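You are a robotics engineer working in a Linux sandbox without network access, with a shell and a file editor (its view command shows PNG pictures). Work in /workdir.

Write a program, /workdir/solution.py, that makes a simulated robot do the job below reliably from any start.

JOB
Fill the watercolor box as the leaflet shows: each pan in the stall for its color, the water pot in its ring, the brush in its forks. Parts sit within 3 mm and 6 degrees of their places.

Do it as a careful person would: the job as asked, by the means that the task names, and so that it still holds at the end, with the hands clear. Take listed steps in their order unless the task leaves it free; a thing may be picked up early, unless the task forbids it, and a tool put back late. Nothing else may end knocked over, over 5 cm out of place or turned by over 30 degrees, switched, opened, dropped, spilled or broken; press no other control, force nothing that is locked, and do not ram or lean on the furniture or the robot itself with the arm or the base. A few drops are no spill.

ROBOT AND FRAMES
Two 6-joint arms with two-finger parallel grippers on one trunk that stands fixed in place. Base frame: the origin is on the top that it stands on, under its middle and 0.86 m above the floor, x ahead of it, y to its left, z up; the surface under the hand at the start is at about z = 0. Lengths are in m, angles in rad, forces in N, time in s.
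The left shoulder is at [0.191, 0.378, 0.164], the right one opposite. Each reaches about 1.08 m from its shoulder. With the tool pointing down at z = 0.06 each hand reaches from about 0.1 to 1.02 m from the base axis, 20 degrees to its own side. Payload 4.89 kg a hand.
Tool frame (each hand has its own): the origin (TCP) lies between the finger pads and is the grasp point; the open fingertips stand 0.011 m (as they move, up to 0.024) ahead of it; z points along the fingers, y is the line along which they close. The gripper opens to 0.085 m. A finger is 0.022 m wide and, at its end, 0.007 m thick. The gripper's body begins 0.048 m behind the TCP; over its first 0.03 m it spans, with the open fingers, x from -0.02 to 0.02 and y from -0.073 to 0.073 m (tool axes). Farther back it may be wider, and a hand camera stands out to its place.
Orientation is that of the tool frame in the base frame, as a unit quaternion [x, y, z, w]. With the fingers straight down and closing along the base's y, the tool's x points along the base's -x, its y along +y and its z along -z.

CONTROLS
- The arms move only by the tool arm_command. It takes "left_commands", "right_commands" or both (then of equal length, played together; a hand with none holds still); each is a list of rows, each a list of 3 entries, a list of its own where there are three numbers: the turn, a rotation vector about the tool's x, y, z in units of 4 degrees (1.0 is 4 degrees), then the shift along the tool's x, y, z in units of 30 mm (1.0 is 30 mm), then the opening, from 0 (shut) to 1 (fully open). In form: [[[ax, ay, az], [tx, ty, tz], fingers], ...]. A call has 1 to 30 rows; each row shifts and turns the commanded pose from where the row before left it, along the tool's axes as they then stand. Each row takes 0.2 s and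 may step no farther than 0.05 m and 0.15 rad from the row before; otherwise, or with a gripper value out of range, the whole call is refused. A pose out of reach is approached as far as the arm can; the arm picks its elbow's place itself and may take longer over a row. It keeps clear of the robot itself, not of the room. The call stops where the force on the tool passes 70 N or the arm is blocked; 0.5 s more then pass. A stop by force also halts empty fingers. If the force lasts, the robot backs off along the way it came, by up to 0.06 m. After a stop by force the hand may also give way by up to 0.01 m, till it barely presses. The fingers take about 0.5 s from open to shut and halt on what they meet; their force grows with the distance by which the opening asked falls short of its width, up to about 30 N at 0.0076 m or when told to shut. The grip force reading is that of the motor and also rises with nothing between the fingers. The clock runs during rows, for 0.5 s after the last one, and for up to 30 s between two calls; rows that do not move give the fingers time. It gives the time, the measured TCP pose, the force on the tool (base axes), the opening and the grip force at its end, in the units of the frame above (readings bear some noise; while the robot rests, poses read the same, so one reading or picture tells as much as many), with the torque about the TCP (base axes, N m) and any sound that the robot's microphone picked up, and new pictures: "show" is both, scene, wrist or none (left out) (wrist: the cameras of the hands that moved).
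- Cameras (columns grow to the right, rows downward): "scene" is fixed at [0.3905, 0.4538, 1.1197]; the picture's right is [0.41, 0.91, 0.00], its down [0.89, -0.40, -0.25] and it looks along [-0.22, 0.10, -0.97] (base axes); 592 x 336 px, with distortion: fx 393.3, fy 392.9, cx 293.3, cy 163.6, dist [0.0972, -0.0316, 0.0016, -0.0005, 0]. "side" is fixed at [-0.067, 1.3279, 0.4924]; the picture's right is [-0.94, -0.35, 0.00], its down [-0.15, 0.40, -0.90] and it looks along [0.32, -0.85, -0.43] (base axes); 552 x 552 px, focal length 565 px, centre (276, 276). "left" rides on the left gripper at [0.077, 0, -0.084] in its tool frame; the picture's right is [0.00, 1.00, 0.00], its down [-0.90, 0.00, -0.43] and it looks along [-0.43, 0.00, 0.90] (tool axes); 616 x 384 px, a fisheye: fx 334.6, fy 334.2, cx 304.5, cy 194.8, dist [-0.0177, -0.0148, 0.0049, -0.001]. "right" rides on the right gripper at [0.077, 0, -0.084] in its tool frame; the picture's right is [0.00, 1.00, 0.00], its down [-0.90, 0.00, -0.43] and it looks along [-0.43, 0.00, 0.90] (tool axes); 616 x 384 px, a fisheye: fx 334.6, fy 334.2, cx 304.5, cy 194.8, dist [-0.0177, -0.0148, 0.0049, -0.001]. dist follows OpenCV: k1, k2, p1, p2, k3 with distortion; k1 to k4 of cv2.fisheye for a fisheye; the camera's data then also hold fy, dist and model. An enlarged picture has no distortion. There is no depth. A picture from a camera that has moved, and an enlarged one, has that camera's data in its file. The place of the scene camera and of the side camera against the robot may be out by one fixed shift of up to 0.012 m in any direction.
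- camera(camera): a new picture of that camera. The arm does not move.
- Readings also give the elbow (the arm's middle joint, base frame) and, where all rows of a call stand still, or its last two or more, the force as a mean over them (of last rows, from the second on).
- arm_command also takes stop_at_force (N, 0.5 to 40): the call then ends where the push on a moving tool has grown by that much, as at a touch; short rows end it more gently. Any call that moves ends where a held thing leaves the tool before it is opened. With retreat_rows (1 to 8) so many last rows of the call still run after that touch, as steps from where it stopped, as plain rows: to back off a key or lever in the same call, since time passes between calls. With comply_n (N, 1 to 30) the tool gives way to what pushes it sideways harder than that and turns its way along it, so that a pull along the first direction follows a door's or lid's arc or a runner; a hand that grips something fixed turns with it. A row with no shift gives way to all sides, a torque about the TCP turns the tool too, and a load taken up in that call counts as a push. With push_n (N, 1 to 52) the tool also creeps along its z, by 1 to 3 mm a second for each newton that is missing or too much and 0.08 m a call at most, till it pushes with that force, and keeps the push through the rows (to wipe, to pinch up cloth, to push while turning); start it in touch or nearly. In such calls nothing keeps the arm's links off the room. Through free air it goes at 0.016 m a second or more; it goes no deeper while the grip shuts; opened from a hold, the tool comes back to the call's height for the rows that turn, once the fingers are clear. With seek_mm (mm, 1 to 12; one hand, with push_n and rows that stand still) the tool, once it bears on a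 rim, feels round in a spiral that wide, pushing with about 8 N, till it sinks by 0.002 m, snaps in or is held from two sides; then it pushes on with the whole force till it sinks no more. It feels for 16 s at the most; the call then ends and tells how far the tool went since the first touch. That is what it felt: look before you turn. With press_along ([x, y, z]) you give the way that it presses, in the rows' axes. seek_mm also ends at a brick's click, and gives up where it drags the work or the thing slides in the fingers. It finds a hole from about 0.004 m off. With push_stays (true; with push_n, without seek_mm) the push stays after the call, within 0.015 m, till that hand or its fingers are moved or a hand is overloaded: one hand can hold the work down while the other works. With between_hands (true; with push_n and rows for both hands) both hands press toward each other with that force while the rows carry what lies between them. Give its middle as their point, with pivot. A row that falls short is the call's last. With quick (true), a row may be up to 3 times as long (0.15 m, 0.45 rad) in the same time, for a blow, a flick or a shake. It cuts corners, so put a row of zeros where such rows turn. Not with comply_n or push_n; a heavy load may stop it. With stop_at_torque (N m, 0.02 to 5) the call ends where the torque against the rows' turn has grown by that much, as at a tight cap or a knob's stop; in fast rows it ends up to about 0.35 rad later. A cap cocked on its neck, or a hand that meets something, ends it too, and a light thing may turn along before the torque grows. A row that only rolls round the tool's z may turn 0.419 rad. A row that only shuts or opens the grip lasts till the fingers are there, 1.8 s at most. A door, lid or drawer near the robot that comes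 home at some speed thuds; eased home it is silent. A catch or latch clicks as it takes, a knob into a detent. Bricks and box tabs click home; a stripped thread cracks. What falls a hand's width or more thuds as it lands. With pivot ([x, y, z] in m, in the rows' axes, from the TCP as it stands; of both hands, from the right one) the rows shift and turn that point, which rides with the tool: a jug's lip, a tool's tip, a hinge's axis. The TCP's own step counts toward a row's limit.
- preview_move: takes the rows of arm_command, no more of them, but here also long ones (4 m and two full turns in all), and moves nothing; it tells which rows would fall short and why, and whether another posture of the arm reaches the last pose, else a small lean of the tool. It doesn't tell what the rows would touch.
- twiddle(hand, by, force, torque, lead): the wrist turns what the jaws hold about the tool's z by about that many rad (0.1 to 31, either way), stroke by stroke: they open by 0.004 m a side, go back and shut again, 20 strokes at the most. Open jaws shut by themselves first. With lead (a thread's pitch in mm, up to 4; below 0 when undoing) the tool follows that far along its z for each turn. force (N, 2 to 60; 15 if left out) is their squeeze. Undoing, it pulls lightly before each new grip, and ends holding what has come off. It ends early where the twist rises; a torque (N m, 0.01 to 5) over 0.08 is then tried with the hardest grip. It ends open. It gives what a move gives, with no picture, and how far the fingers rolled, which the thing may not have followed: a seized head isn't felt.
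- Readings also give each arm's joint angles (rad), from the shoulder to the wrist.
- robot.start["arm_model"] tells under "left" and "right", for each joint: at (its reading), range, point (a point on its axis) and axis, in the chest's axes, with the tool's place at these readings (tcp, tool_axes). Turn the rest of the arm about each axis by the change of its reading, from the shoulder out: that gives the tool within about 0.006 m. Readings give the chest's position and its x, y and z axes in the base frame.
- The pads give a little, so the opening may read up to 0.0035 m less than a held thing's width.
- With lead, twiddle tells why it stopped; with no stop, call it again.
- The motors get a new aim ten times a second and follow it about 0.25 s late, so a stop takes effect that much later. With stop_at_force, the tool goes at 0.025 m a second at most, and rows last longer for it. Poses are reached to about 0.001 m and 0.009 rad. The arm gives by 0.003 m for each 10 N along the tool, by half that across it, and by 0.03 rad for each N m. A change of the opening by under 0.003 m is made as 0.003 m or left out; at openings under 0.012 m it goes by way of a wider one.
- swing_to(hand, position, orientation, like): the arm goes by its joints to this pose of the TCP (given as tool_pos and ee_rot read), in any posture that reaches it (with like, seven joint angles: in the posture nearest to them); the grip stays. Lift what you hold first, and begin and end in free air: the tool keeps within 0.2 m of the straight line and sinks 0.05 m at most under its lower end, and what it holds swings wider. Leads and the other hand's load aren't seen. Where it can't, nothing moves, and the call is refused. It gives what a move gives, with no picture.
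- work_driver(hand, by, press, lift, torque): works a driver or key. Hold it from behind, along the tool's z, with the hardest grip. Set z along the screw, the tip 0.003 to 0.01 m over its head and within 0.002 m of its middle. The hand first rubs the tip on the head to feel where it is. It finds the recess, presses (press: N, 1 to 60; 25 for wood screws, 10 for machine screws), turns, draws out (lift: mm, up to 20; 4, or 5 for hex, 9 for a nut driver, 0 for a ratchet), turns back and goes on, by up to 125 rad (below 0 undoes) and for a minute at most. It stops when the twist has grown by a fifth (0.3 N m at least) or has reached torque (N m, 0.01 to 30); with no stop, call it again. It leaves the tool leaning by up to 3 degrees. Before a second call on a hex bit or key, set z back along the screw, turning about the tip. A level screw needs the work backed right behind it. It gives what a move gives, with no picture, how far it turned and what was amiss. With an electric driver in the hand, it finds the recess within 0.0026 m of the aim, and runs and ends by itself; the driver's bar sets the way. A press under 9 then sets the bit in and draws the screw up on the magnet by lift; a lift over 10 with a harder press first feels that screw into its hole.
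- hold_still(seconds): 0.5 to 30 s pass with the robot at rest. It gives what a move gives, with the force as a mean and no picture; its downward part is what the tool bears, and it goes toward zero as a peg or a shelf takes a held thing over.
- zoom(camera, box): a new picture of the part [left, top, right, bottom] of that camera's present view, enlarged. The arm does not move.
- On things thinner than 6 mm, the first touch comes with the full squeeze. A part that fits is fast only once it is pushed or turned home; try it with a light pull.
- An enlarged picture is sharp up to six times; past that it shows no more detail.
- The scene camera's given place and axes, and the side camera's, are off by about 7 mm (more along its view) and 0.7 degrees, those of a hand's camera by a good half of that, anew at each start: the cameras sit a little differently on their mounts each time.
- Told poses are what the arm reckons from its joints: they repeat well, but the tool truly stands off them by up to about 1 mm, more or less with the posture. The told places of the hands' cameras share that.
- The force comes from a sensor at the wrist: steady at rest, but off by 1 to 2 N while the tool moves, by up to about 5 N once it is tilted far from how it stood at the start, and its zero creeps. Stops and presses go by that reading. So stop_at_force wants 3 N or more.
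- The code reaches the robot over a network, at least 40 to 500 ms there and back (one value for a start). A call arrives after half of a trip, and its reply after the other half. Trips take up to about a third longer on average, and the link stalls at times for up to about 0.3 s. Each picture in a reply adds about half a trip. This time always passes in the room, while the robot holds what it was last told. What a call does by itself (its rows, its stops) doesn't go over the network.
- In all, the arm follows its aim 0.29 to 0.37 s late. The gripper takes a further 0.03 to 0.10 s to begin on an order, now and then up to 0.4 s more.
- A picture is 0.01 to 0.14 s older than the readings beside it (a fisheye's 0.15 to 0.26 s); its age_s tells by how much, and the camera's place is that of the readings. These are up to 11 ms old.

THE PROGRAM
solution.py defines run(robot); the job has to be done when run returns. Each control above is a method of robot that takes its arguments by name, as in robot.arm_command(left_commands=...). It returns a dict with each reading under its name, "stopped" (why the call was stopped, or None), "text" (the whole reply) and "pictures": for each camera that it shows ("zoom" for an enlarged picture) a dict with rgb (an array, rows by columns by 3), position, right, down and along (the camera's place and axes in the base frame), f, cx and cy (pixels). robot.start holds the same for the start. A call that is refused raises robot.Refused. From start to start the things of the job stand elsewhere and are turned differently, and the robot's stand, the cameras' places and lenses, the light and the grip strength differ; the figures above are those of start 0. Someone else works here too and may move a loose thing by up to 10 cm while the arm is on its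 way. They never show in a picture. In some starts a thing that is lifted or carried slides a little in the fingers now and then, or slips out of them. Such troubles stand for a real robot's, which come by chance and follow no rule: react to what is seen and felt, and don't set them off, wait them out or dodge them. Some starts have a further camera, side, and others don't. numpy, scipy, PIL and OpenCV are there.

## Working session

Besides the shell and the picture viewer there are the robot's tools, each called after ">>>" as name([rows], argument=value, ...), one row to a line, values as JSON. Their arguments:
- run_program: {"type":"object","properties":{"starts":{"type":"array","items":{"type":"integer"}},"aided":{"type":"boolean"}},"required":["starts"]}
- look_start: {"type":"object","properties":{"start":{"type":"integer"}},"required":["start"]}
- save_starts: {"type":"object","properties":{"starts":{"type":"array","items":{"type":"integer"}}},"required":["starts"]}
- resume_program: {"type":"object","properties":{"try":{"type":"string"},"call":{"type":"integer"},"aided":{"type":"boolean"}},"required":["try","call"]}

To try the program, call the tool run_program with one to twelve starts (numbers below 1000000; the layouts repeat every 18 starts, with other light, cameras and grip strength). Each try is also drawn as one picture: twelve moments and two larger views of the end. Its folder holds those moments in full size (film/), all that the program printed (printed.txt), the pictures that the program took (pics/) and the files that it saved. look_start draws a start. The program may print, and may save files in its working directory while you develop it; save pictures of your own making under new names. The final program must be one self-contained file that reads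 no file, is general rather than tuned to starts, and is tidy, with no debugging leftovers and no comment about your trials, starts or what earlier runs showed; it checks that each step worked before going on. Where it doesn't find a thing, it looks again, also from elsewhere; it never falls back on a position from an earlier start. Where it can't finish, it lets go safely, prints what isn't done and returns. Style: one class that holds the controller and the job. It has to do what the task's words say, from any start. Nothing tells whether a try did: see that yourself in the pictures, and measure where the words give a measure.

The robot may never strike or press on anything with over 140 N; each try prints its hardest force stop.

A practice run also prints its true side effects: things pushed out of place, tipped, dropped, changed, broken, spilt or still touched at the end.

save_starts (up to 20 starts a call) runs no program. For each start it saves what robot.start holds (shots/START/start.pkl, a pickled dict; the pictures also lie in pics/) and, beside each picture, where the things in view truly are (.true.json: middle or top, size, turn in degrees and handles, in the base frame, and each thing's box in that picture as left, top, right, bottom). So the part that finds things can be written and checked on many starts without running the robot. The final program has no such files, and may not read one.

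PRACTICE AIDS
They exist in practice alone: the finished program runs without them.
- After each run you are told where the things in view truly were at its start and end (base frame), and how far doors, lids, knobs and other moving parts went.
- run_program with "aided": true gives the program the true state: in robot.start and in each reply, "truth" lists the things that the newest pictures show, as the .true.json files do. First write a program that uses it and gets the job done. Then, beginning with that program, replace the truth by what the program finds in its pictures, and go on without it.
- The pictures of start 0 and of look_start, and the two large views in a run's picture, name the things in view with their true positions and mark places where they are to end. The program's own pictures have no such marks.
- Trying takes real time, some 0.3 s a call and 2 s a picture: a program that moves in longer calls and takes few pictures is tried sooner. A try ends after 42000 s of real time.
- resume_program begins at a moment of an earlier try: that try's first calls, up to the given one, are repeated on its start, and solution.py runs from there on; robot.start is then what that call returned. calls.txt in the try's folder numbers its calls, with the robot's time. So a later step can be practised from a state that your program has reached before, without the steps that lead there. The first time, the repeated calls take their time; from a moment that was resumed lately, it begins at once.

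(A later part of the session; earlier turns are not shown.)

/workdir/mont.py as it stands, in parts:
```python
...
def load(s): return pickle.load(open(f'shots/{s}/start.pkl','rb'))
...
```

View /workdir/viz/scene_a.png

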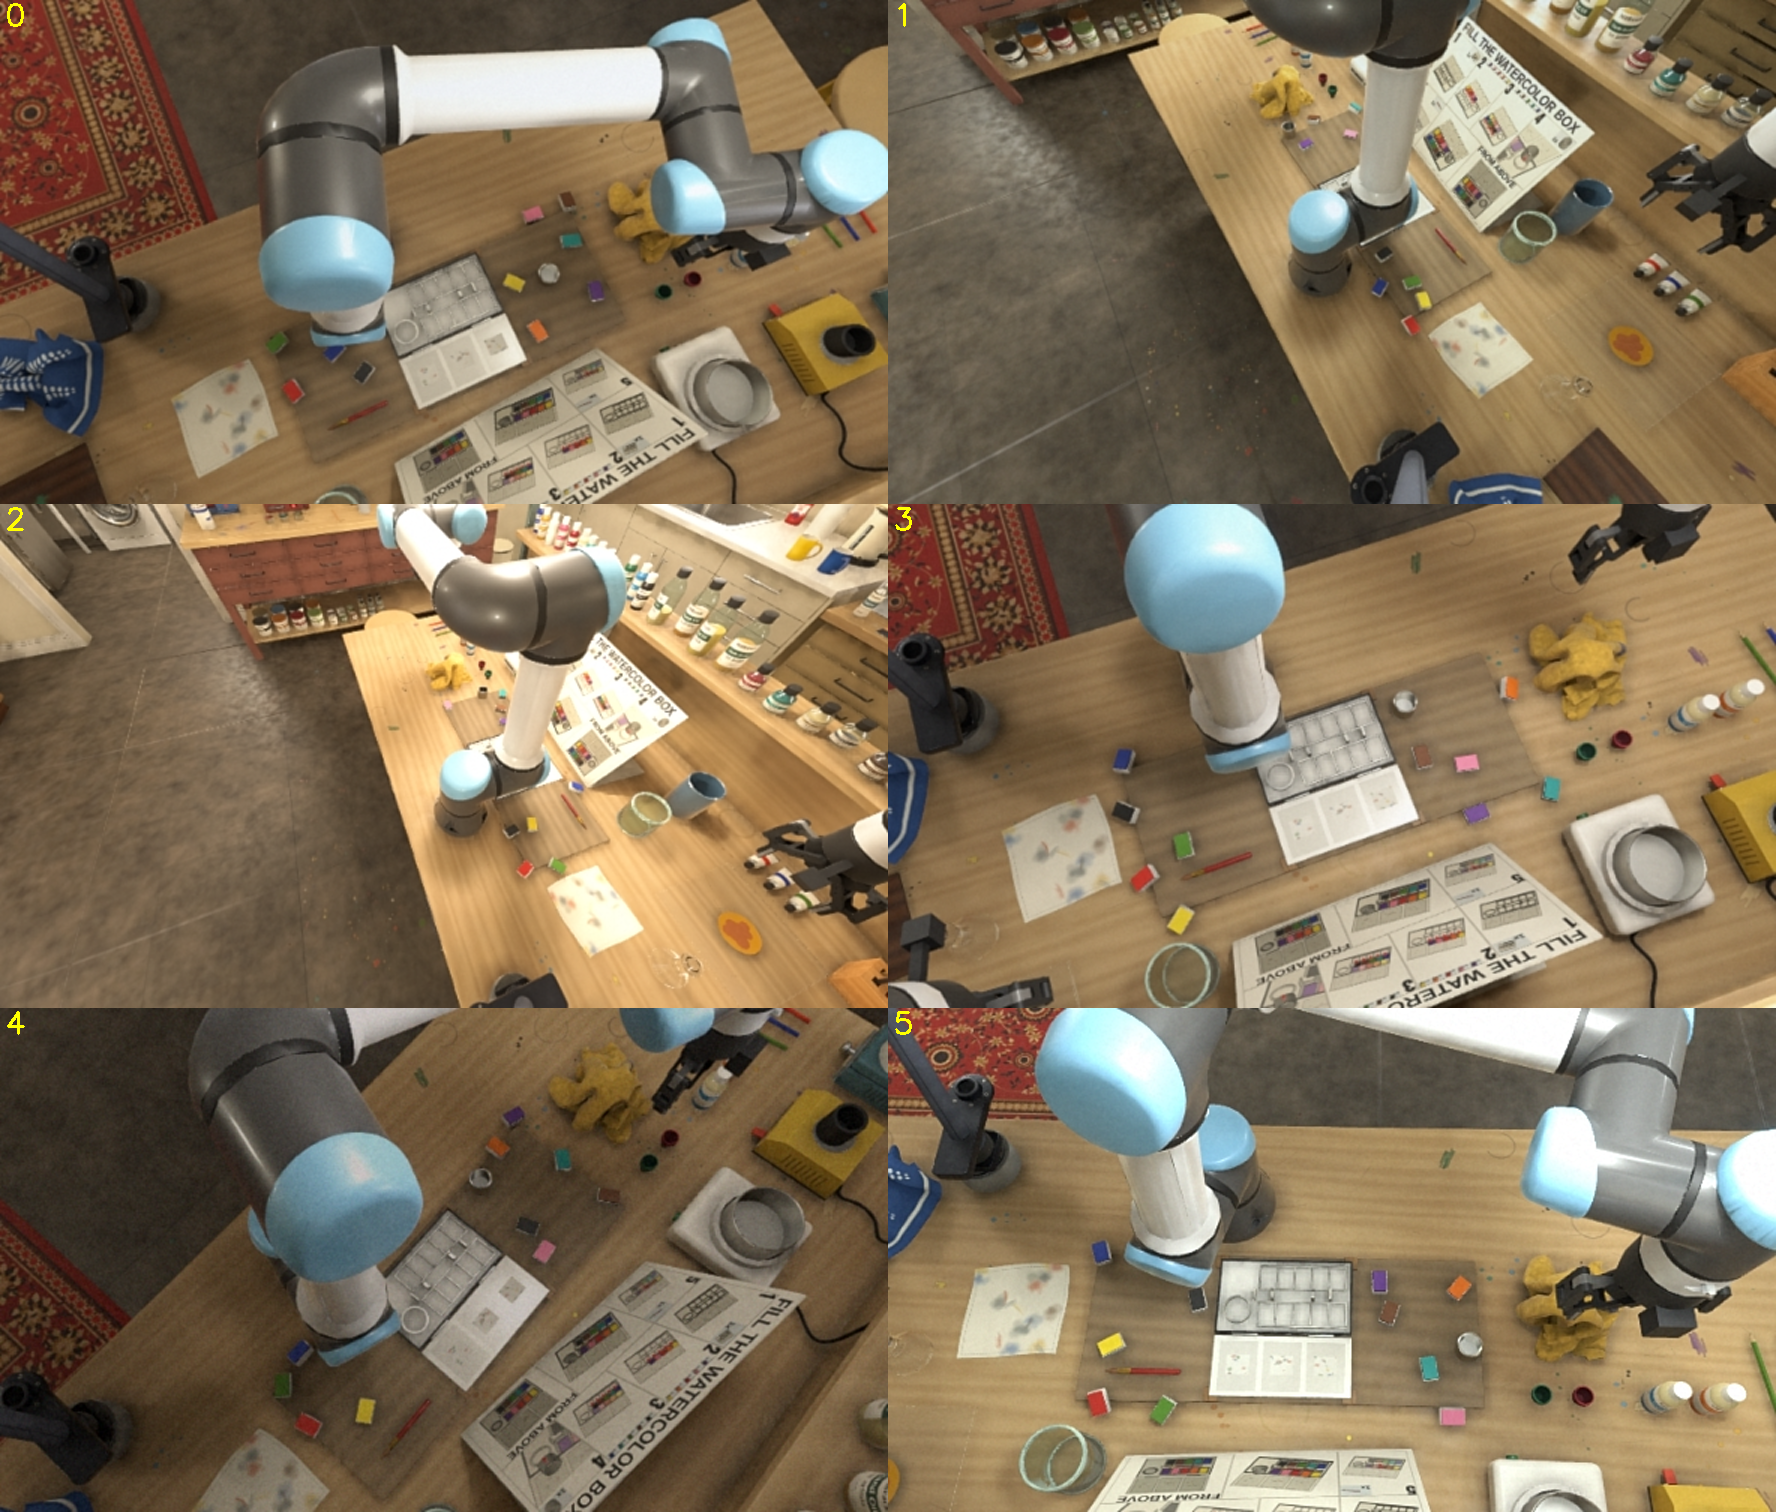

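View /workdir/viz/scene_b.png

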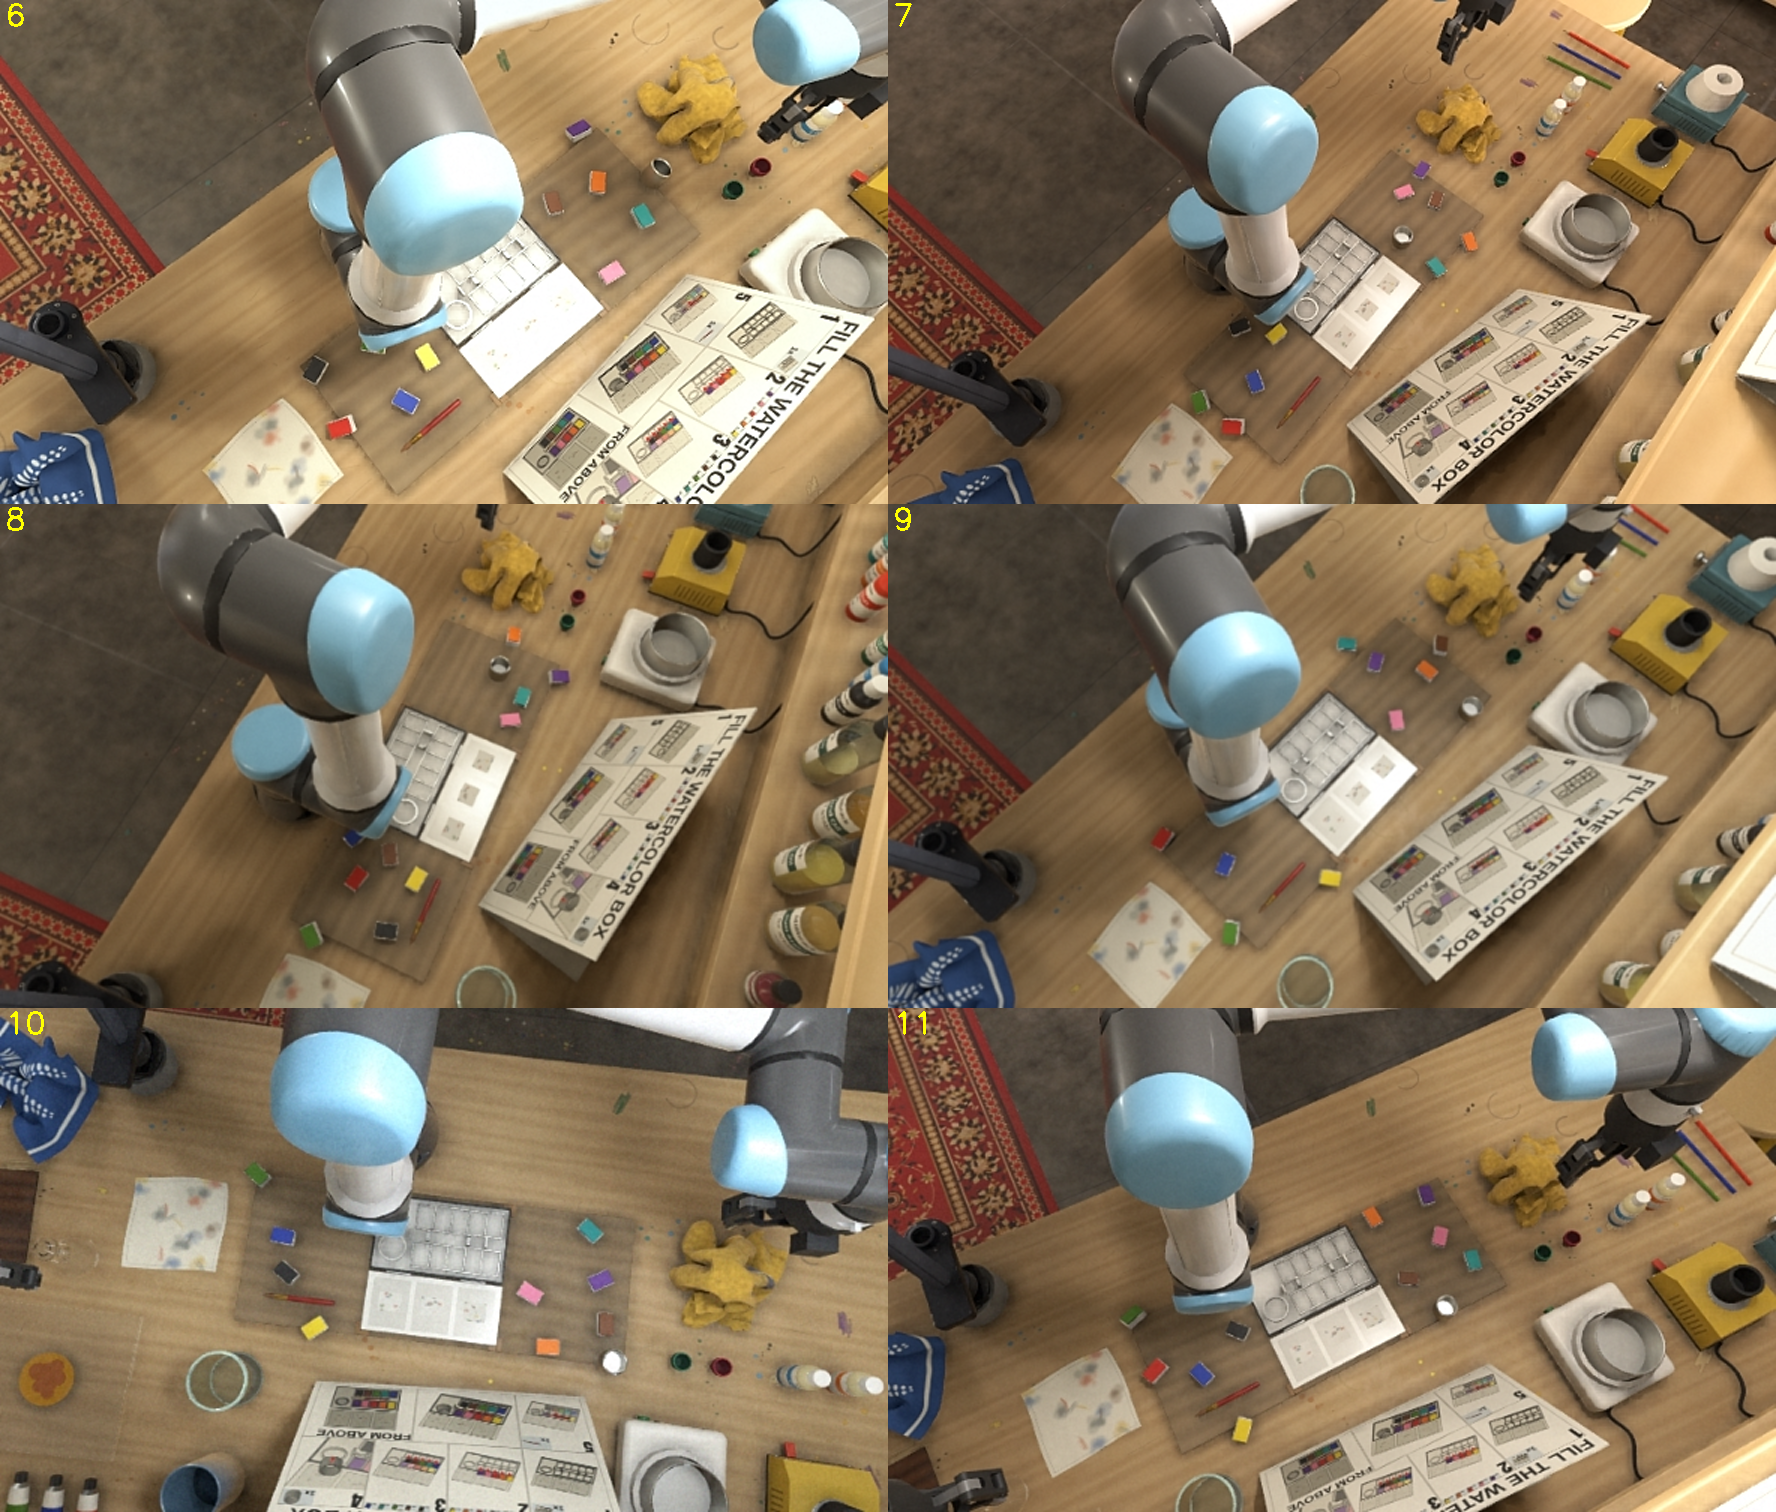

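View /workdir/viz/scene_c.png

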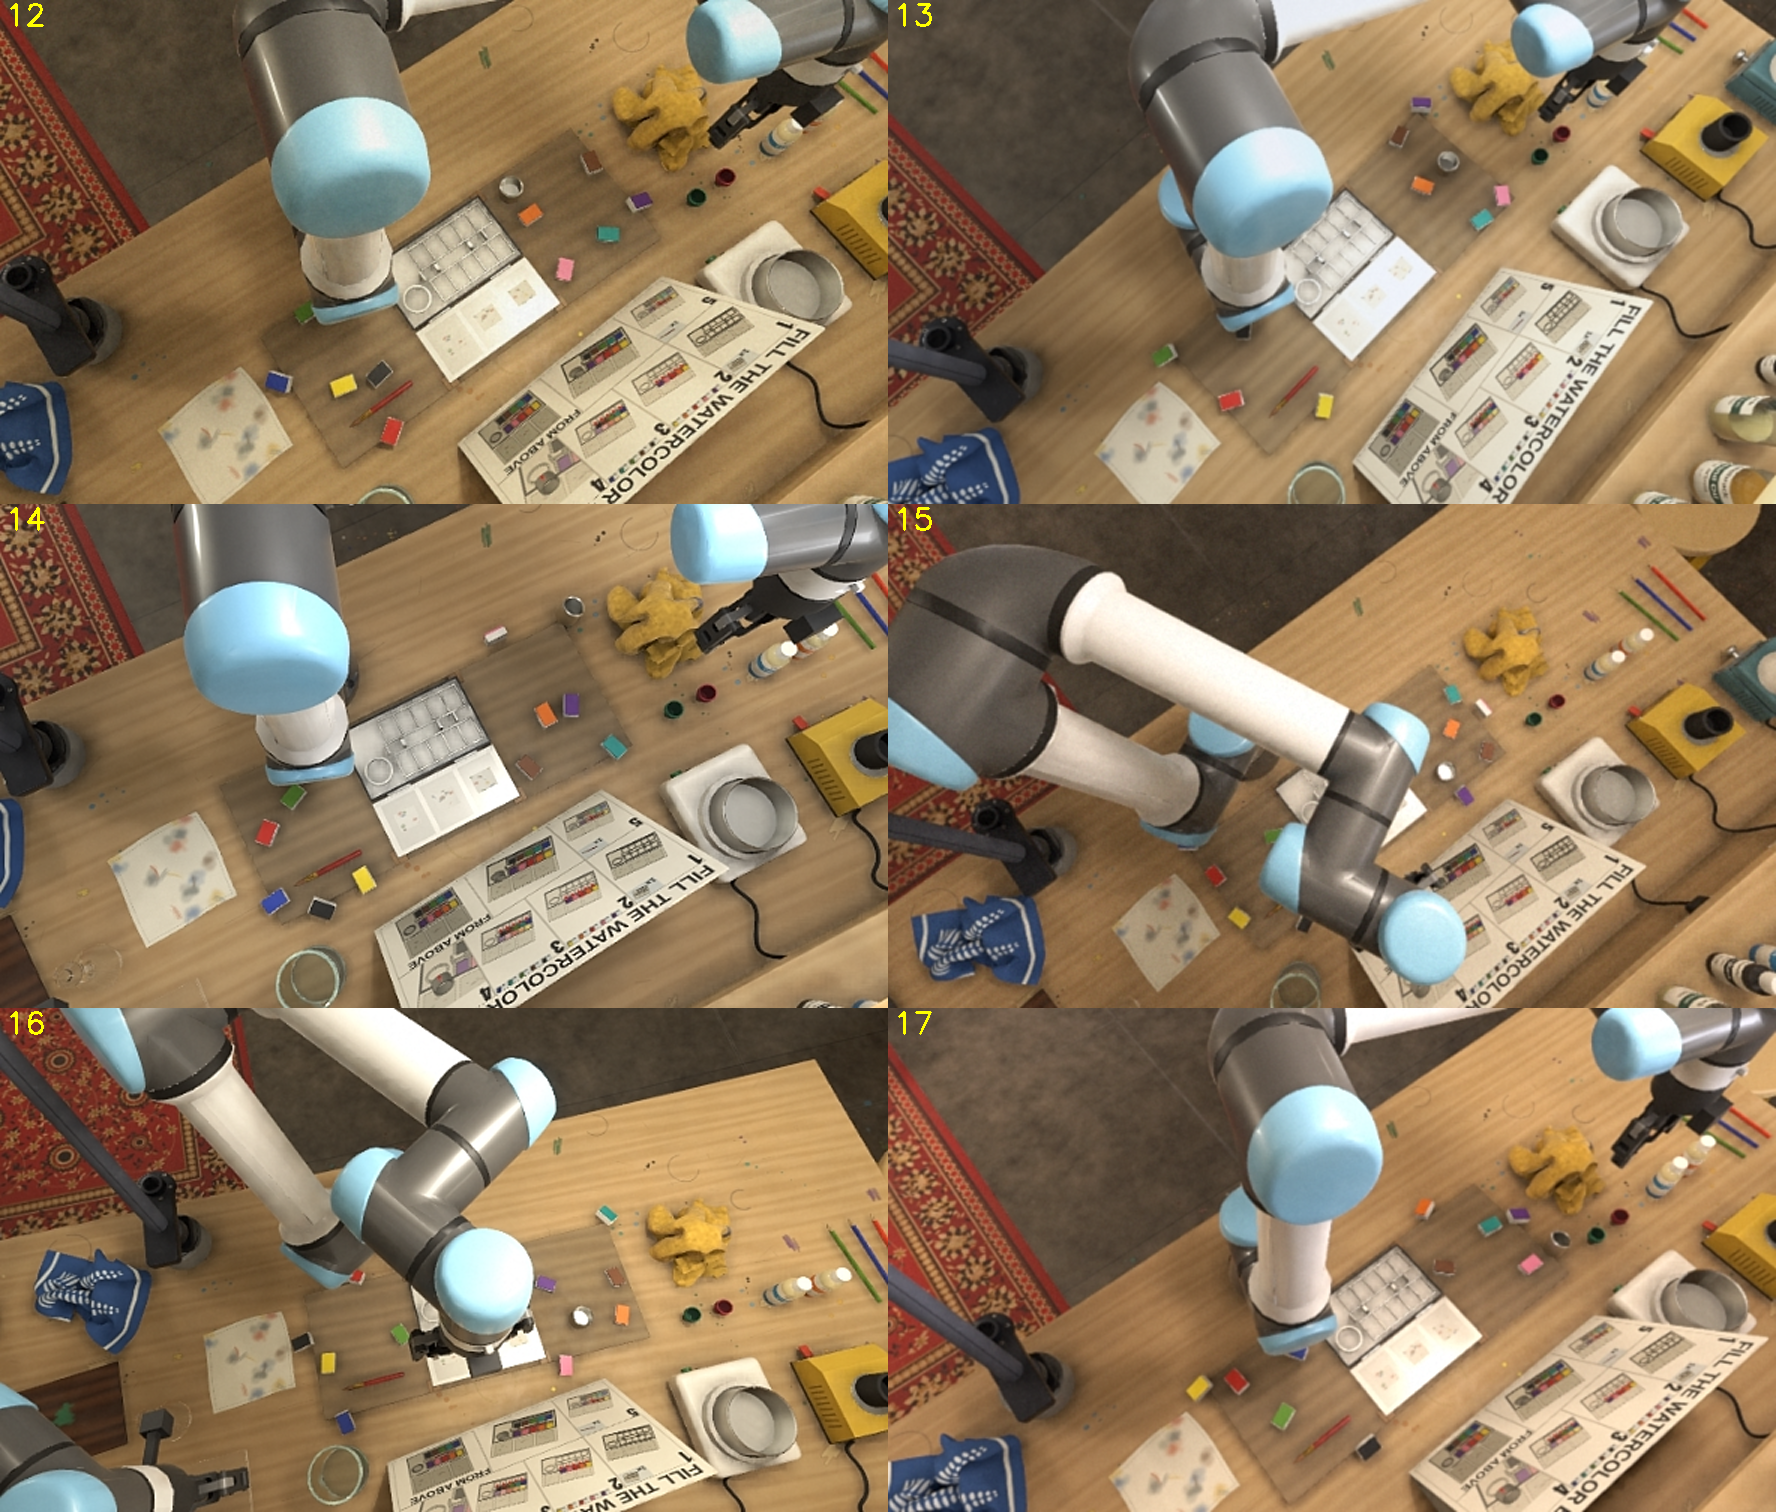

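```bash
cd /workdir; cat > tr.py <<'E'
import json,glob
for s in range(18):
    th=[]
    for f in glob.glob(f'shots/{s}/pics/*.true.json'):
        for t in json.load(open(f))['things']:
            t.pop('box',None)
            if t not in th: th.append(t)
    pans=[t for t in th if t['name']=='paint pan']
    print(s,len(pans),' '.join(f"({t['centre'][0]:.2f},{t['centre'][1]:.2f},{t['centre'][2]*1000:.0f}{',T%d'%t['tilt'] if t['tilt'] else ''})" for t in pans))
    for t in th:
        if t['name'] in('water pot','pocket brush'): print('    ',t['name'],t['centre'],t['yaw'],t['tilt'],t['size'],t['foot_top_z'])
    print('    ',sorted(set(t['name'] for t in th)-{'paint pan','water pot','pocket brush','airbrush colour cup','glass mulling slab','ink bottle'}), set(tuple(t['size']) for t in pans))
E
python3 tr.py
```

```text
0 10 (0.25,0.67,16) (0.35,0.67,16) (0.27,0.22,16) (0.14,0.76,8) (0.33,0.80,16) (0.23,0.31,16) (0.22,0.80,16) (0.18,0.22,16) (0.15,0.83,13,T16) (0.29,0.35,16)
     water pot [0.266, 0.73, 0.025] 52.0 0 [0.038, 0.038, 0.034] [0.008, 0.042]
     pocket brush [0.356, 0.308, 0.013] -90.0 11 [0.115, 0.009, 0.009] [0.007, 0.018]
     [] {(0.024, 0.036, 0.016)}
1 10 (0.21,0.23,16) (0.35,0.66,16) (0.16,0.20,13,T16) (0.34,0.73,16) (0.21,0.77,16) (0.15,0.30,13,T16) (0.41,0.82,15,T24) (0.22,0.28,16) (0.28,0.84,13,T14) (0.20,0.37,16)
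     water pot [0.19, 0.829, 0.025] 98.0 0 [0.038, 0.038, 0.034] [0.008, 0.042]
     pocket brush [0.356, 0.308, 0.013] -90.0 11 [0.115, 0.009, 0.009] [0.007, 0.018]
     ['rinsing jar', 'yellow t-shirt'] {(0.024, 0.036, 0.016)}
2 10 (0.23,0.31,16) (0.41,0.72,13,T17) (0.15,0.22,13,T17) (0.17,0.81,16) (0.33,0.67,16) (0.41,0.37,14,T19) (0.39,0.80,16) (0.23,0.20,13,T14) (0.35,0.73,16) (0.16,0.32,16)
     water pot [0.315, 0.822, 0.025] 26.0 0 [0.038, 0.038, 0.034] [0.008, 0.042]
     pocket brush [0.356, 0.308, 0.013] -90.0 11 [0.115, 0.009, 0.009] [0.007, 0.018]
     ['glass muller', 'yellow t-shirt'] {(0.024, 0.036, 0.016)}
3 10 (0.41,0.24,13,T15) (0.24,0.85,12,T26) (0.34,0.20,14,T19) (0.33,0.73,16) (0.41,0.71,8) (0.15,0.22,13,T14) (0.41,0.84,8) (0.31,0.27,16) (0.30,0.67,16) (0.23,0.20,14,T18)
     water pot [0.212, 0.672, 0.025] -118.0 0 [0.038, 0.038, 0.034] [0.008, 0.042]
     pocket brush [0.356, 0.308, 0.013] -90.0 11 [0.115, 0.009, 0.009] [0.007, 0.018]
     ['rinsing jar', 'yellow t-shirt'] {(0.024, 0.036, 0.016)}
4 10 (0.29,0.29,16) (0.16,0.77,16) (0.24,0.22,16) (0.34,0.67,16) (0.14,0.84,8) (0.15,0.29,12,T25) (0.26,0.82,16) (0.17,0.23,16) (0.36,0.82,16) (0.29,0.69,16)
     water pot [0.183, 0.697, 0.025] 127.0 0 [0.038, 0.038, 0.034] [0.008, 0.042]
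     pocket brush [0.356, 0.308, 0.013] -90.0 11 [0.115, 0.009, 0.009] [0.007, 0.018]
     ['ultrasonic run key', 'yellow t-shirt'] {(0.024, 0.036, 0.016)}
5 10 (0.32,0.26,16) (0.21,0.80,16) (0.40,0.25,15,T22) (0.41,0.78,12,T21) (0.20,0.67,16) (0.16,0.22,16) (0.34,0.75,16) (0.41,0.35,13,T14) (0.26,0.69,16) (0.24,0.38,16)
     water pot [0.311, 0.807, 0.025] -54.0 0 [0.038, 0.038, 0.034] [0.008, 0.042]
     pocket brush [0.356, 0.308, 0.013] -90.0 11 [0.115, 0.009, 0.009] [0.007, 0.018]
     ['glass muller'] {(0.024, 0.036, 0.016)}
6 10 (0.28,0.37,16) (0.23,0.76,16) (0.27,0.21,15,T23) (0.36,0.67,16) (0.14,0.80,12,T23) (0.30,0.30,16) (0.32,0.78,16) (0.21,0.32,16) (0.21,0.68,16) (0.18,0.23,16)
     water pot [0.282, 0.838, 0.023] 8.0 26 [0.038, 0.038, 0.034] [-0.002, 0.048]
     pocket brush [0.356, 0.308, 0.013] -90.0 11 [0.115, 0.009, 0.009] [0.007, 0.018]
     ['ultrasonic run key', 'yellow t-shirt'] {(0.024, 0.036, 0.016)}
7 10 (0.24,0.37,16) (0.41,0.76,13,T16) (0.29,0.20,14,T21) (0.25,0.76,16) (0.24,0.82,16) (0.27,0.28,16) (0.39,0.67,16) (0.22,0.20,13,T16) (0.31,0.79,16) (0.18,0.34,16)
     water pot [0.306, 0.676, 0.025] 123.0 0 [0.038, 0.038, 0.034] [0.008, 0.042]
     pocket brush [0.356, 0.308, 0.013] -90.0 11 [0.115, 0.009, 0.009] [0.007, 0.018]
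     ['yellow t-shirt'] {(0.024, 0.036, 0.016)}
8 10 (0.32,0.35,16) (0.30,0.85,12,T14) (0.23,0.31,16) (0.36,0.68,16) (0.41,0.80,14,T18) (0.20,0.37,16) (0.36,0.73,16) (0.20,0.20,14,T18) (0.26,0.37,16) (0.31,0.26,16)
     water pot [0.3, 0.764, 0.025] 126.0 0 [0.038, 0.038, 0.034] [0.008, 0.042]
     pocket brush [0.356, 0.308, 0.013] -90.0 11 [0.115, 0.009, 0.009] [0.007, 0.018]
     ['glass muller', 'yellow t-shirt'] {(0.024, 0.036, 0.016)}
9 10 (0.41,0.38,15,T20) (0.28,0.78,16) (0.14,0.23,8) (0.30,0.67,16) (0.20,0.73,16) (0.26,0.27,16) (0.13,0.72,8) (0.34,0.20,13,T15) (0.26,0.84,13,T16) (0.18,0.32,16)
     water pot [0.388, 0.775, 0.025] -137.0 0 [0.038, 0.038, 0.034] [0.008, 0.042]
     pocket brush [0.356, 0.308, 0.013] -90.0 11 [0.115, 0.009, 0.009] [0.007, 0.018]
     ['glass muller'] {(0.024, 0.036, 0.016)}
10 10 (0.40,0.34,16) (0.38,0.71,16) (0.20,0.38,16) (0.30,0.67,16) (0.27,0.78,16) (0.26,0.27,16) (0.19,0.76,16) (0.16,0.21,16) (0.34,0.79,16) (0.32,0.28,16)
     water pot [0.394, 0.807, 0.025] -84.0 0 [0.038, 0.038, 0.034] [0.008, 0.042]
     pocket brush [0.356, 0.308, 0.013] -90.0 11 [0.115, 0.009, 0.009] [0.007, 0.018]
     ['glass muller', 'yellow t-shirt'] {(0.024, 0.036, 0.016)}
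11 10 (0.41,0.31,13,T16) (0.18,0.68,16) (0.26,0.22,16) (0.27,0.77,16) (0.19,0.79,16) (0.30,0.29,16) (0.33,0.80,16) (0.15,0.22,14,T24) (0.31,0.68,16) (0.26,0.37,16)
     water pot [0.388, 0.705, 0.025] 25.0 0 [0.038, 0.038, 0.034] [0.008, 0.042]
     pocket brush [0.356, 0.308, 0.013] -90.0 11 [0.115, 0.009, 0.009] [0.007, 0.018]
     ['ultrasonic run key', 'yellow t-shirt'] {(0.024, 0.036, 0.016)}
12 10 (0.30,0.28,16) (0.25,0.68,16) (0.40,0.30,16) (0.35,0.67,16) (0.33,0.84,14,T20) (0.24,0.20,13,T17) (0.35,0.76,16) (0.17,0.29,16) (0.23,0.81,16) (0.32,0.33,16)
     water pot [0.195, 0.674, 0.025] -10.0 0 [0.038, 0.038, 0.034] [0.008, 0.042]
     pocket brush [0.356, 0.308, 0.013] -90.0 11 [0.115, 0.009, 0.009] [0.007, 0.018]
     ['ultrasonic run key', 'yellow t-shirt'] {(0.024, 0.036, 0.016)}
13 10 (0.41,0.33,14,T19) (0.27,0.73,16) (0.29,0.23,16) (0.38,0.81,16) (0.16,0.84,12,T21) (0.17,0.33,16) (0.38,0.75,16) (0.16,0.20,13,T17) (0.17,0.77,16) (0.22,0.32,16)
     water pot [0.271, 0.784, 0.025] -126.0 0 [0.038, 0.038, 0.034] [0.008, 0.042]
     pocket brush [0.356, 0.308, 0.013] -90.0 11 [0.115, 0.009, 0.009] [0.007, 0.018]
     ['ultrasonic run key', 'yellow t-shirt'] {(0.024, 0.036, 0.016)}
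14 10 (0.40,0.35,16) (0.29,0.73,16) (0.26,0.25,16) (0.14,0.72,12,T90) (0.30,0.77,16) (0.36,0.22,16) (0.39,0.80,16) (0.23,0.31,16) (0.36,0.66,16) (0.41,0.28,14,T19)
     water pot [0.157, 0.846, 0.021] -143.0 16 [0.038, 0.038, 0.034] [-0.002, 0.045]
     pocket brush [0.356, 0.308, 0.013] -90.0 11 [0.115, 0.009, 0.009] [0.007, 0.018]
     ['glass muller', 'rinsing jar'] {(0.024, 0.036, 0.016)}
15 10 (0.33,0.22,16) (0.29,0.77,16) (0.23,0.23,16) (0.30,0.85,12,T90) (0.41,0.70,12,T16) (0.15,0.22,14,T18) (0.24,0.82,16) (0.24,0.36,16) (0.37,0.80,16) (0.41,0.31,14,T20)
     water pot [0.353, 0.701, 0.025] -115.0 0 [0.038, 0.038, 0.034] [0.008, 0.042]
     pocket brush [0.356, 0.308, 0.013] -90.0 11 [0.115, 0.009, 0.009] [0.007, 0.018]
     ['glass muller', 'paint rag', 'rinsing jar', 'watercolor leaflet'] {(0.024, 0.036, 0.016)}
16 10 (0.30,0.23,16) (0.35,0.79,16) (0.15,0.31,13,T18) (0.41,0.66,13,T16) (0.26,0.67,16) (0.41,0.25,13,T16) (0.15,0.83,12,T24) (0.28,0.38,16) (0.28,0.80,16) (0.25,0.19,12,T14)
     water pot [0.337, 0.711, 0.025] 106.0 0 [0.038, 0.038, 0.034] [0.008, 0.042]
     pocket brush [0.356, 0.308, 0.013] -90.0 11 [0.115, 0.009, 0.009] [0.007, 0.018]
     ['glass muller', 'rinsing jar'] {(0.024, 0.036, 0.016)}
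17 10 (0.17,0.20,13,T18) (0.14,0.72,12,T28) (0.20,0.25,16) (0.35,0.78,16) (0.26,0.84,13,T16) (0.21,0.36,16) (0.25,0.78,16) (0.29,0.28,16) (0.26,0.66,16) (0.41,0.36,12,T25)
     water pot [0.349, 0.846, 0.021] 16.0 16 [0.038, 0.038, 0.034] [-0.002, 0.044]
     pocket brush [0.356, 0.308, 0.013] -90.0 11 [0.115, 0.009, 0.009] [0.007, 0.018]
     ['glass muller'] {(0.024, 0.036, 0.016)}
```

```bash
cd /workdir; cat > solution.py <<'E'
import numpy as np, pickle, cv2
from scipy.spatial.transform import Rotation as Rot
def run(robot):
    print(robot.start.keys())
    if 'truth' in robot.start: print(robot.start['truth'])
    r=robot.zoom(camera='side',box=[0,110,210,370])
    print(r['text'])
    def rot(yaw,pitch):
        R=Rot.from_euler('z',yaw,degrees=True)*Rot.from_euler('y',-pitch,degrees=True)*Rot.from_quat([0,1,0,0])
        return R.as_quat().tolist()
    for pos,yaw,pitch in (([0.36,0.53,0.30],0,10),([0.33,0.52,0.2],0,-20)):
        try:
            r=robot.swing_to(hand='left',position=pos,orientation=rot(yaw,pitch))
            print(r['text'])
        except robot.Refused as e:
            print('refused',e)
        r=robot.camera(camera='left')
        print(r['text'])
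        r=robot.camera(camera='side')
        r=robot.zoom(camera='left',box=[100,20,516,280])
        print(r['text'], {k:(v.shape if k=='rgb' else v) for k,v in r['pictures']['zoom'].items()})
E
```

```text
(no output)
```

>>> run_program(starts=[0], aided=true)

```text
start 0: the program ran to its end; ended at 7 s after 9 calls; force stops 0; side effects: none; picture: runs/003_start0/film.png
truly, at the start (base frame, m): paint pan middle [0.253, 0.667, 0.016], turned 130.0 degrees; paint pan middle [0.352, 0.668, 0.016], turned 97.0 degrees; paint pan middle [0.269, 0.22, 0.016], turned -75.0 degrees; paint pan middle [0.144, 0.762, 0.008], turned -3.0 degrees; paint pan middle [0.328, 0.8, 0.016], turned 77.0 degrees; paint pan middle [0.233, 0.312, 0.016], turned 23.0 degrees; paint pan middle [0.223, 0.803, 0.016], turned 164.0 degrees; paint pan middle [0.177, 0.222, 0.016], turned -161.0 degrees; paint pan middle [0.148, 0.834, 0.013], turned -101.0 degrees; paint pan middle [0.291, 0.346, 0.016], turned -149.0 degrees; water pot middle [0.266, 0.73, 0.025], turned 52.0 degrees; pocket brush middle [0.356, 0.308, 0.013], turned -90.0 degrees; airbrush colour cup middle [0.38, 0.91, 0.016], turned 90.0 degrees; glass mulling slab middle [0.52, -0.05, 0.005], turned -90.0 degrees; airbrush colour cup middle [0.38, 0.97, 0.016], turned 90.0 degrees; ink bottle middle [0.767, 0.063, 0.321], turned -89.0 degrees
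truly, at the end (base frame, m): paint pan middle [0.253, 0.667, 0.016], turned 130.0 degrees; paint pan middle [0.352, 0.668, 0.016], turned 97.0 degrees; paint pan middle [0.269, 0.22, 0.016], turned -75.0 degrees; paint pan middle [0.144, 0.762, 0.008], turned -3.0 degrees; paint pan middle [0.328, 0.8, 0.016], turned 77.0 degrees; paint pan middle [0.233, 0.312, 0.016], turned 23.0 degrees; paint pan middle [0.223, 0.803, 0.016], turned 164.0 degrees; paint pan middle [0.177, 0.222, 0.016], turned -161.0 degrees; paint pan middle [0.148, 0.834, 0.013], turned -101.0 degrees; paint pan middle [0.291, 0.346, 0.016], turned -149.0 degrees; water pot middle [0.266, 0.73, 0.025], turned 52.0 degrees; pocket brush middle [0.356, 0.308, 0.013], turned -90.0 degrees; watercolor box middle [0.28, 0.52, 0.02], turned -90.0 degrees; watercolor parts board middle [0.28, 0.52, 0.006], turned -90.0 degrees; watercolor leaflet middle [0.535, 0.554, 0.133], turned -85.0 degrees; glass mulling slab middle [0.52, -0.05, 0.005], turned -90.0 degrees
lass mulling slab', 'centre': [0.52, -0.05, 0.005], 'size': [0.24, 0.22, 0.01], 'yaw': -90.0, 'tilt': 0, 'foot_top_z': [0.0, 0.01]}, {'name': 'airbrush colour cup', 'centre': [0.38, 0.97, 0.016], 'size': [0.028, 0.028, 0.032], 'yaw': 90.0, 'tilt': 0, 'foot_top_z': [0.0, 0.032]}, {'name': 'ink bottle', 'centre': [0.767, 0.063, 0.321], 'size': [0.042, 0.042, 0.062], 'yaw': -89.0, 'tilt': 0, 'foot_top_z': [0.29, 0.352]}]
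2.12 times; it has an f, cx and cy of its own
time_s: 3.1
left_tool_pos: [0.36, 0.5301, 0.2999]
left_ee_rot: [0.001, 0.996, 0.0, 0.086]
left_force: [0.0, 0.9, 0.1]
left_moment: [-0.11, 0.01, -0.03]
left_opening: 0.0852
left_grasp_force: 0.0
left_joint angles: [-0.901, -0.613, 0.0, 2.143, 1.639, 1.435, -0.895]
left_elbow: [-0.086, 0.2238, 0.5121]
right_tool_pos: [0.474, 0.0275, 0.2832]
right_ee_rot: [-0.001, 1.0, 0.0, 0.0]
right_force: [-0.1, 0.0, 0.4]
right_moment: [0.0, -0.01, 0.01]
right_opening: 0.0852
right_grasp_force: 0.2
right_joint angles: [0.602, 0.251, 0.0, 1.449, 1.7, 1.571, 0.602]
right_elbow: [0.143, -0.354, 0.5762]
chest position: [-0.0001, 0.0001, 0.1641]
chest axes: [[1.0, 0.0, 0.0], [0.0, 1.0, 0.0], [0.0, 0.0, 1.0]]
taken
1.11 times; it has an f, cx and cy of its own {'position': array([0.2704, 0.5301, 0.3696]), 'right': array([1.7e-03, 1.0e+00, 7.0e-04]), 'down': array([ 0.8146, -0.0018,  0.5799]), 'along': array([ 5.799e-01, -4.000e-04, -8.146e-01]), 'f': 370.2, 'cx': 300.4, 'cy': 381.3, 'age_s': 0.163, 'rgb': (616, 616, 3)}
time_s: 6.4
left_tool_pos: [0.3299, 0.5203, 0.1997]
left_ee_rot: [0.0, 0.985, 0.002, -0.173]
left_force: [-0.3, -0.9, 0.6]
left_moment: [0.14, -0.05, -0.03]
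left_opening: 0.0852
left_grasp_force: 0.0
left_joint angles: [-0.649, -0.312, 0.0, 2.178, 1.587, 1.782, -0.62]
left_elbow: [-0.0403, 0.3349, 0.568]
right_tool_pos: [0.474, 0.0274, 0.2832]
right_ee_rot: [-0.001, 1.0, 0.0, 0.0]
right_force: [-0.2, 0.2, 0.3]
right_moment: [-0.03, -0.04, 0.0]
right_opening: 0.0852
right_grasp_force: 0.1
right_joint angles: [0.602, 0.251, 0.0, 1.449, 1.7, 1.571, 0.602]
right_elbow: [0.143, -0.354, 0.5762]
chest position: [-0.0001, 0.0001, 0.1641]
chest axes: [[1.0, 0.0, 0.0], [0.0, 1.0, 0.0], [0.0, 0.0, 1.0]]
taken
1.11 times; it has an f, cx and cy of its own {'position': array([0.287 , 0.5198, 0.3053]), 'right': array([5.0e-04, 1.0e+00, 3.6e-03]), 'down': array([ 9.952e-01, -9.000e-04,  9.720e-02]), 'along': array([ 0.0973,  0.0035, -0.9952]), 'f': 370.2, 'cx': 300.4, 'cy': 381.3, 'age_s': 0.17, 'rgb': (616, 616, 3)}
```

```bash
cd /workdir; ls -R runs/003_start0; cat runs/003_start0/calls.txt; head -c 600 runs/003_start0/printed.txt
```

```text
runs/003_start0:
calls.txt
film
film.png
pics
printed.txt
solution.py

runs/003_start0/film:
00_0s.png
01_0s.png
02_0s.png
03_6s.png
04_6s.png
05_6s.png
06_6s.png
07_6s.png
08_6s.png
09_7s.png
10_7s.png
11_7s.png

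runs/003_start0/pics:
000_left.json
000_left.png
000_right.json
000_right.png
000_scene.json
000_scene.png
000_side.json
000_side.png
001_zoom.json
001_zoom.png
003_left.json
003_left.png
004_side.json
004_side.png
005_zoom.json
005_zoom.png
008_left.json
008_left.png
009_side.json
009_side.png
010_zoom.json
010_zoom.png
1 0.2 s zoom
2 3.1 s swing_to
3 3.3 s camera
4 3.7 s camera
5 3.9 s zoom
6 6.4 s swing_to
7 6.6 s camera
8 6.9 s camera
9 7.2 s zoom
dict_keys(['stopped', 'text', 'time_s', 'left_tool_pos', 'left_ee_rot', 'left_force', 'left_moment', 'left_opening', 'left_grasp_force', 'left_joint angles', 'left_elbow', 'right_tool_pos', 'right_ee_rot', 'right_force', 'right_moment', 'right_opening', 'right_grasp_force', 'right_joint angles', 'right_elbow', 'chest position', 'chest axes', 'truth', 'pictures', 'arm_model'])
[{'name': 'paint pan', 'centre': [0.253, 0.667, 0.016], 'size': [0.024, 0.036, 0.016], 'yaw': 130.0, 'tilt': 0, 'foot_top_z': [0.008, 0.024]}, {'name': 'paint pan', 'centre': [0.352, 0.668, 0.016], 'size': [0.024, 0.036, 
```

View /workdir/runs/003_start0/pics/005_zoom.png

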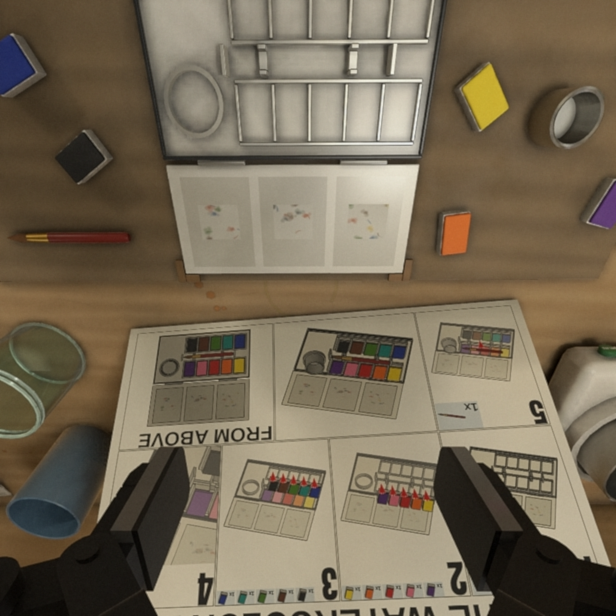

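View /workdir/runs/003_start0/pics/010_zoom.png

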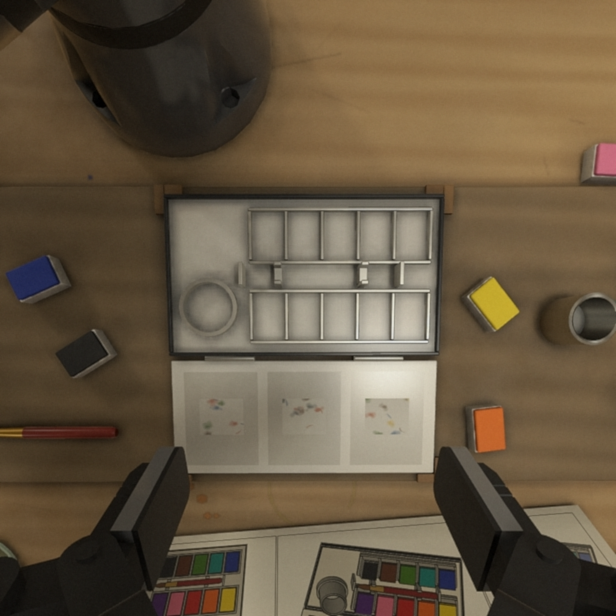

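View /workdir/runs/003_start0/film.png

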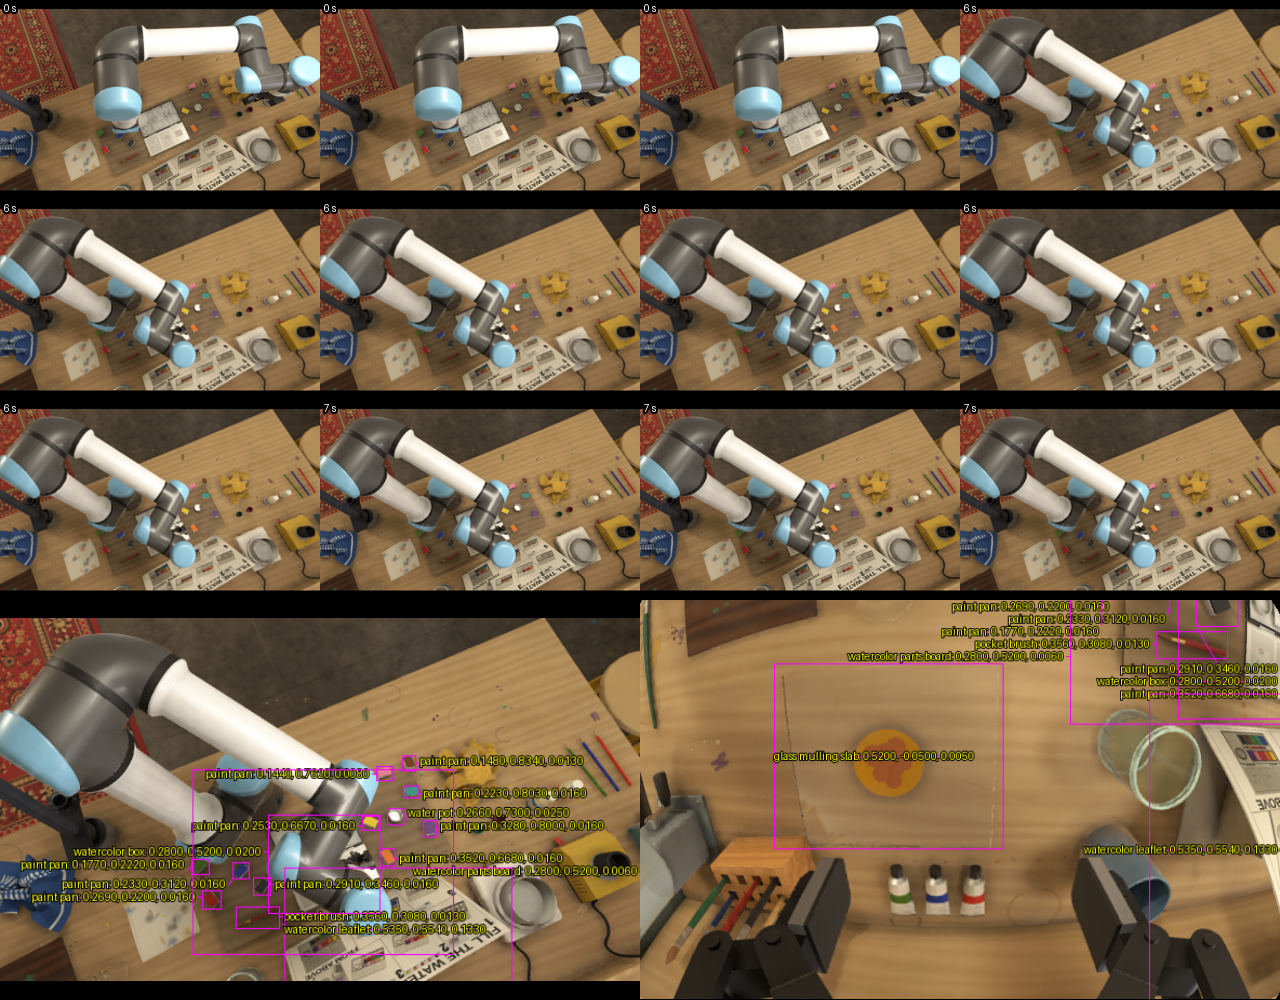

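```bash
cd /workdir; cat > solution.py <<'E'
import numpy as np, pickle, cv2
from scipy.spatial.transform import Rotation as Rot
def run(robot):
    def rot(yaw,pitch):
        R=Rot.from_euler('z',yaw,degrees=True)*Rot.from_euler('y',-pitch,degrees=True)*Rot.from_quat([0,1,0,0])
        return R.as_quat().tolist()
    def go(pos,yaw,pitch):
        try:
            r=robot.swing_to(hand='left',position=pos,orientation=rot(yaw,pitch))
            print(r['left_tool_pos'],r['left_joint angles'],r['stopped'])
        except robot.Refused as e:
            print('refused',e)
    def z(box):
        r=robot.zoom(camera='left',box=box)
        print(r['text'], {k:(v.shape if k=='rgb' else v) for k,v in r['pictures']['zoom'].items()})
        return r
    go([0.33,0.53,0.30],0,45)
    r=robot.camera(camera='left')
    for t in r['truth']:
        if 'watercolor' in t['name']: print(t)
    z([130,0,490,300])
    go([0.33,0.52,0.2],0,-20)
    r=robot.camera(camera='left')
    z([200,20,420,200])
    z([205,70,275,140])
    z([245,50,315,120])
    z([325,50,395,120])
    go([0.30,0.55,0.12],30,10)
    r=robot.camera(camera='left')
    go([0.22,0.55,0.08],-70,30)
    r=robot.camera(camera='left')
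E
```

```text
(no output)
```

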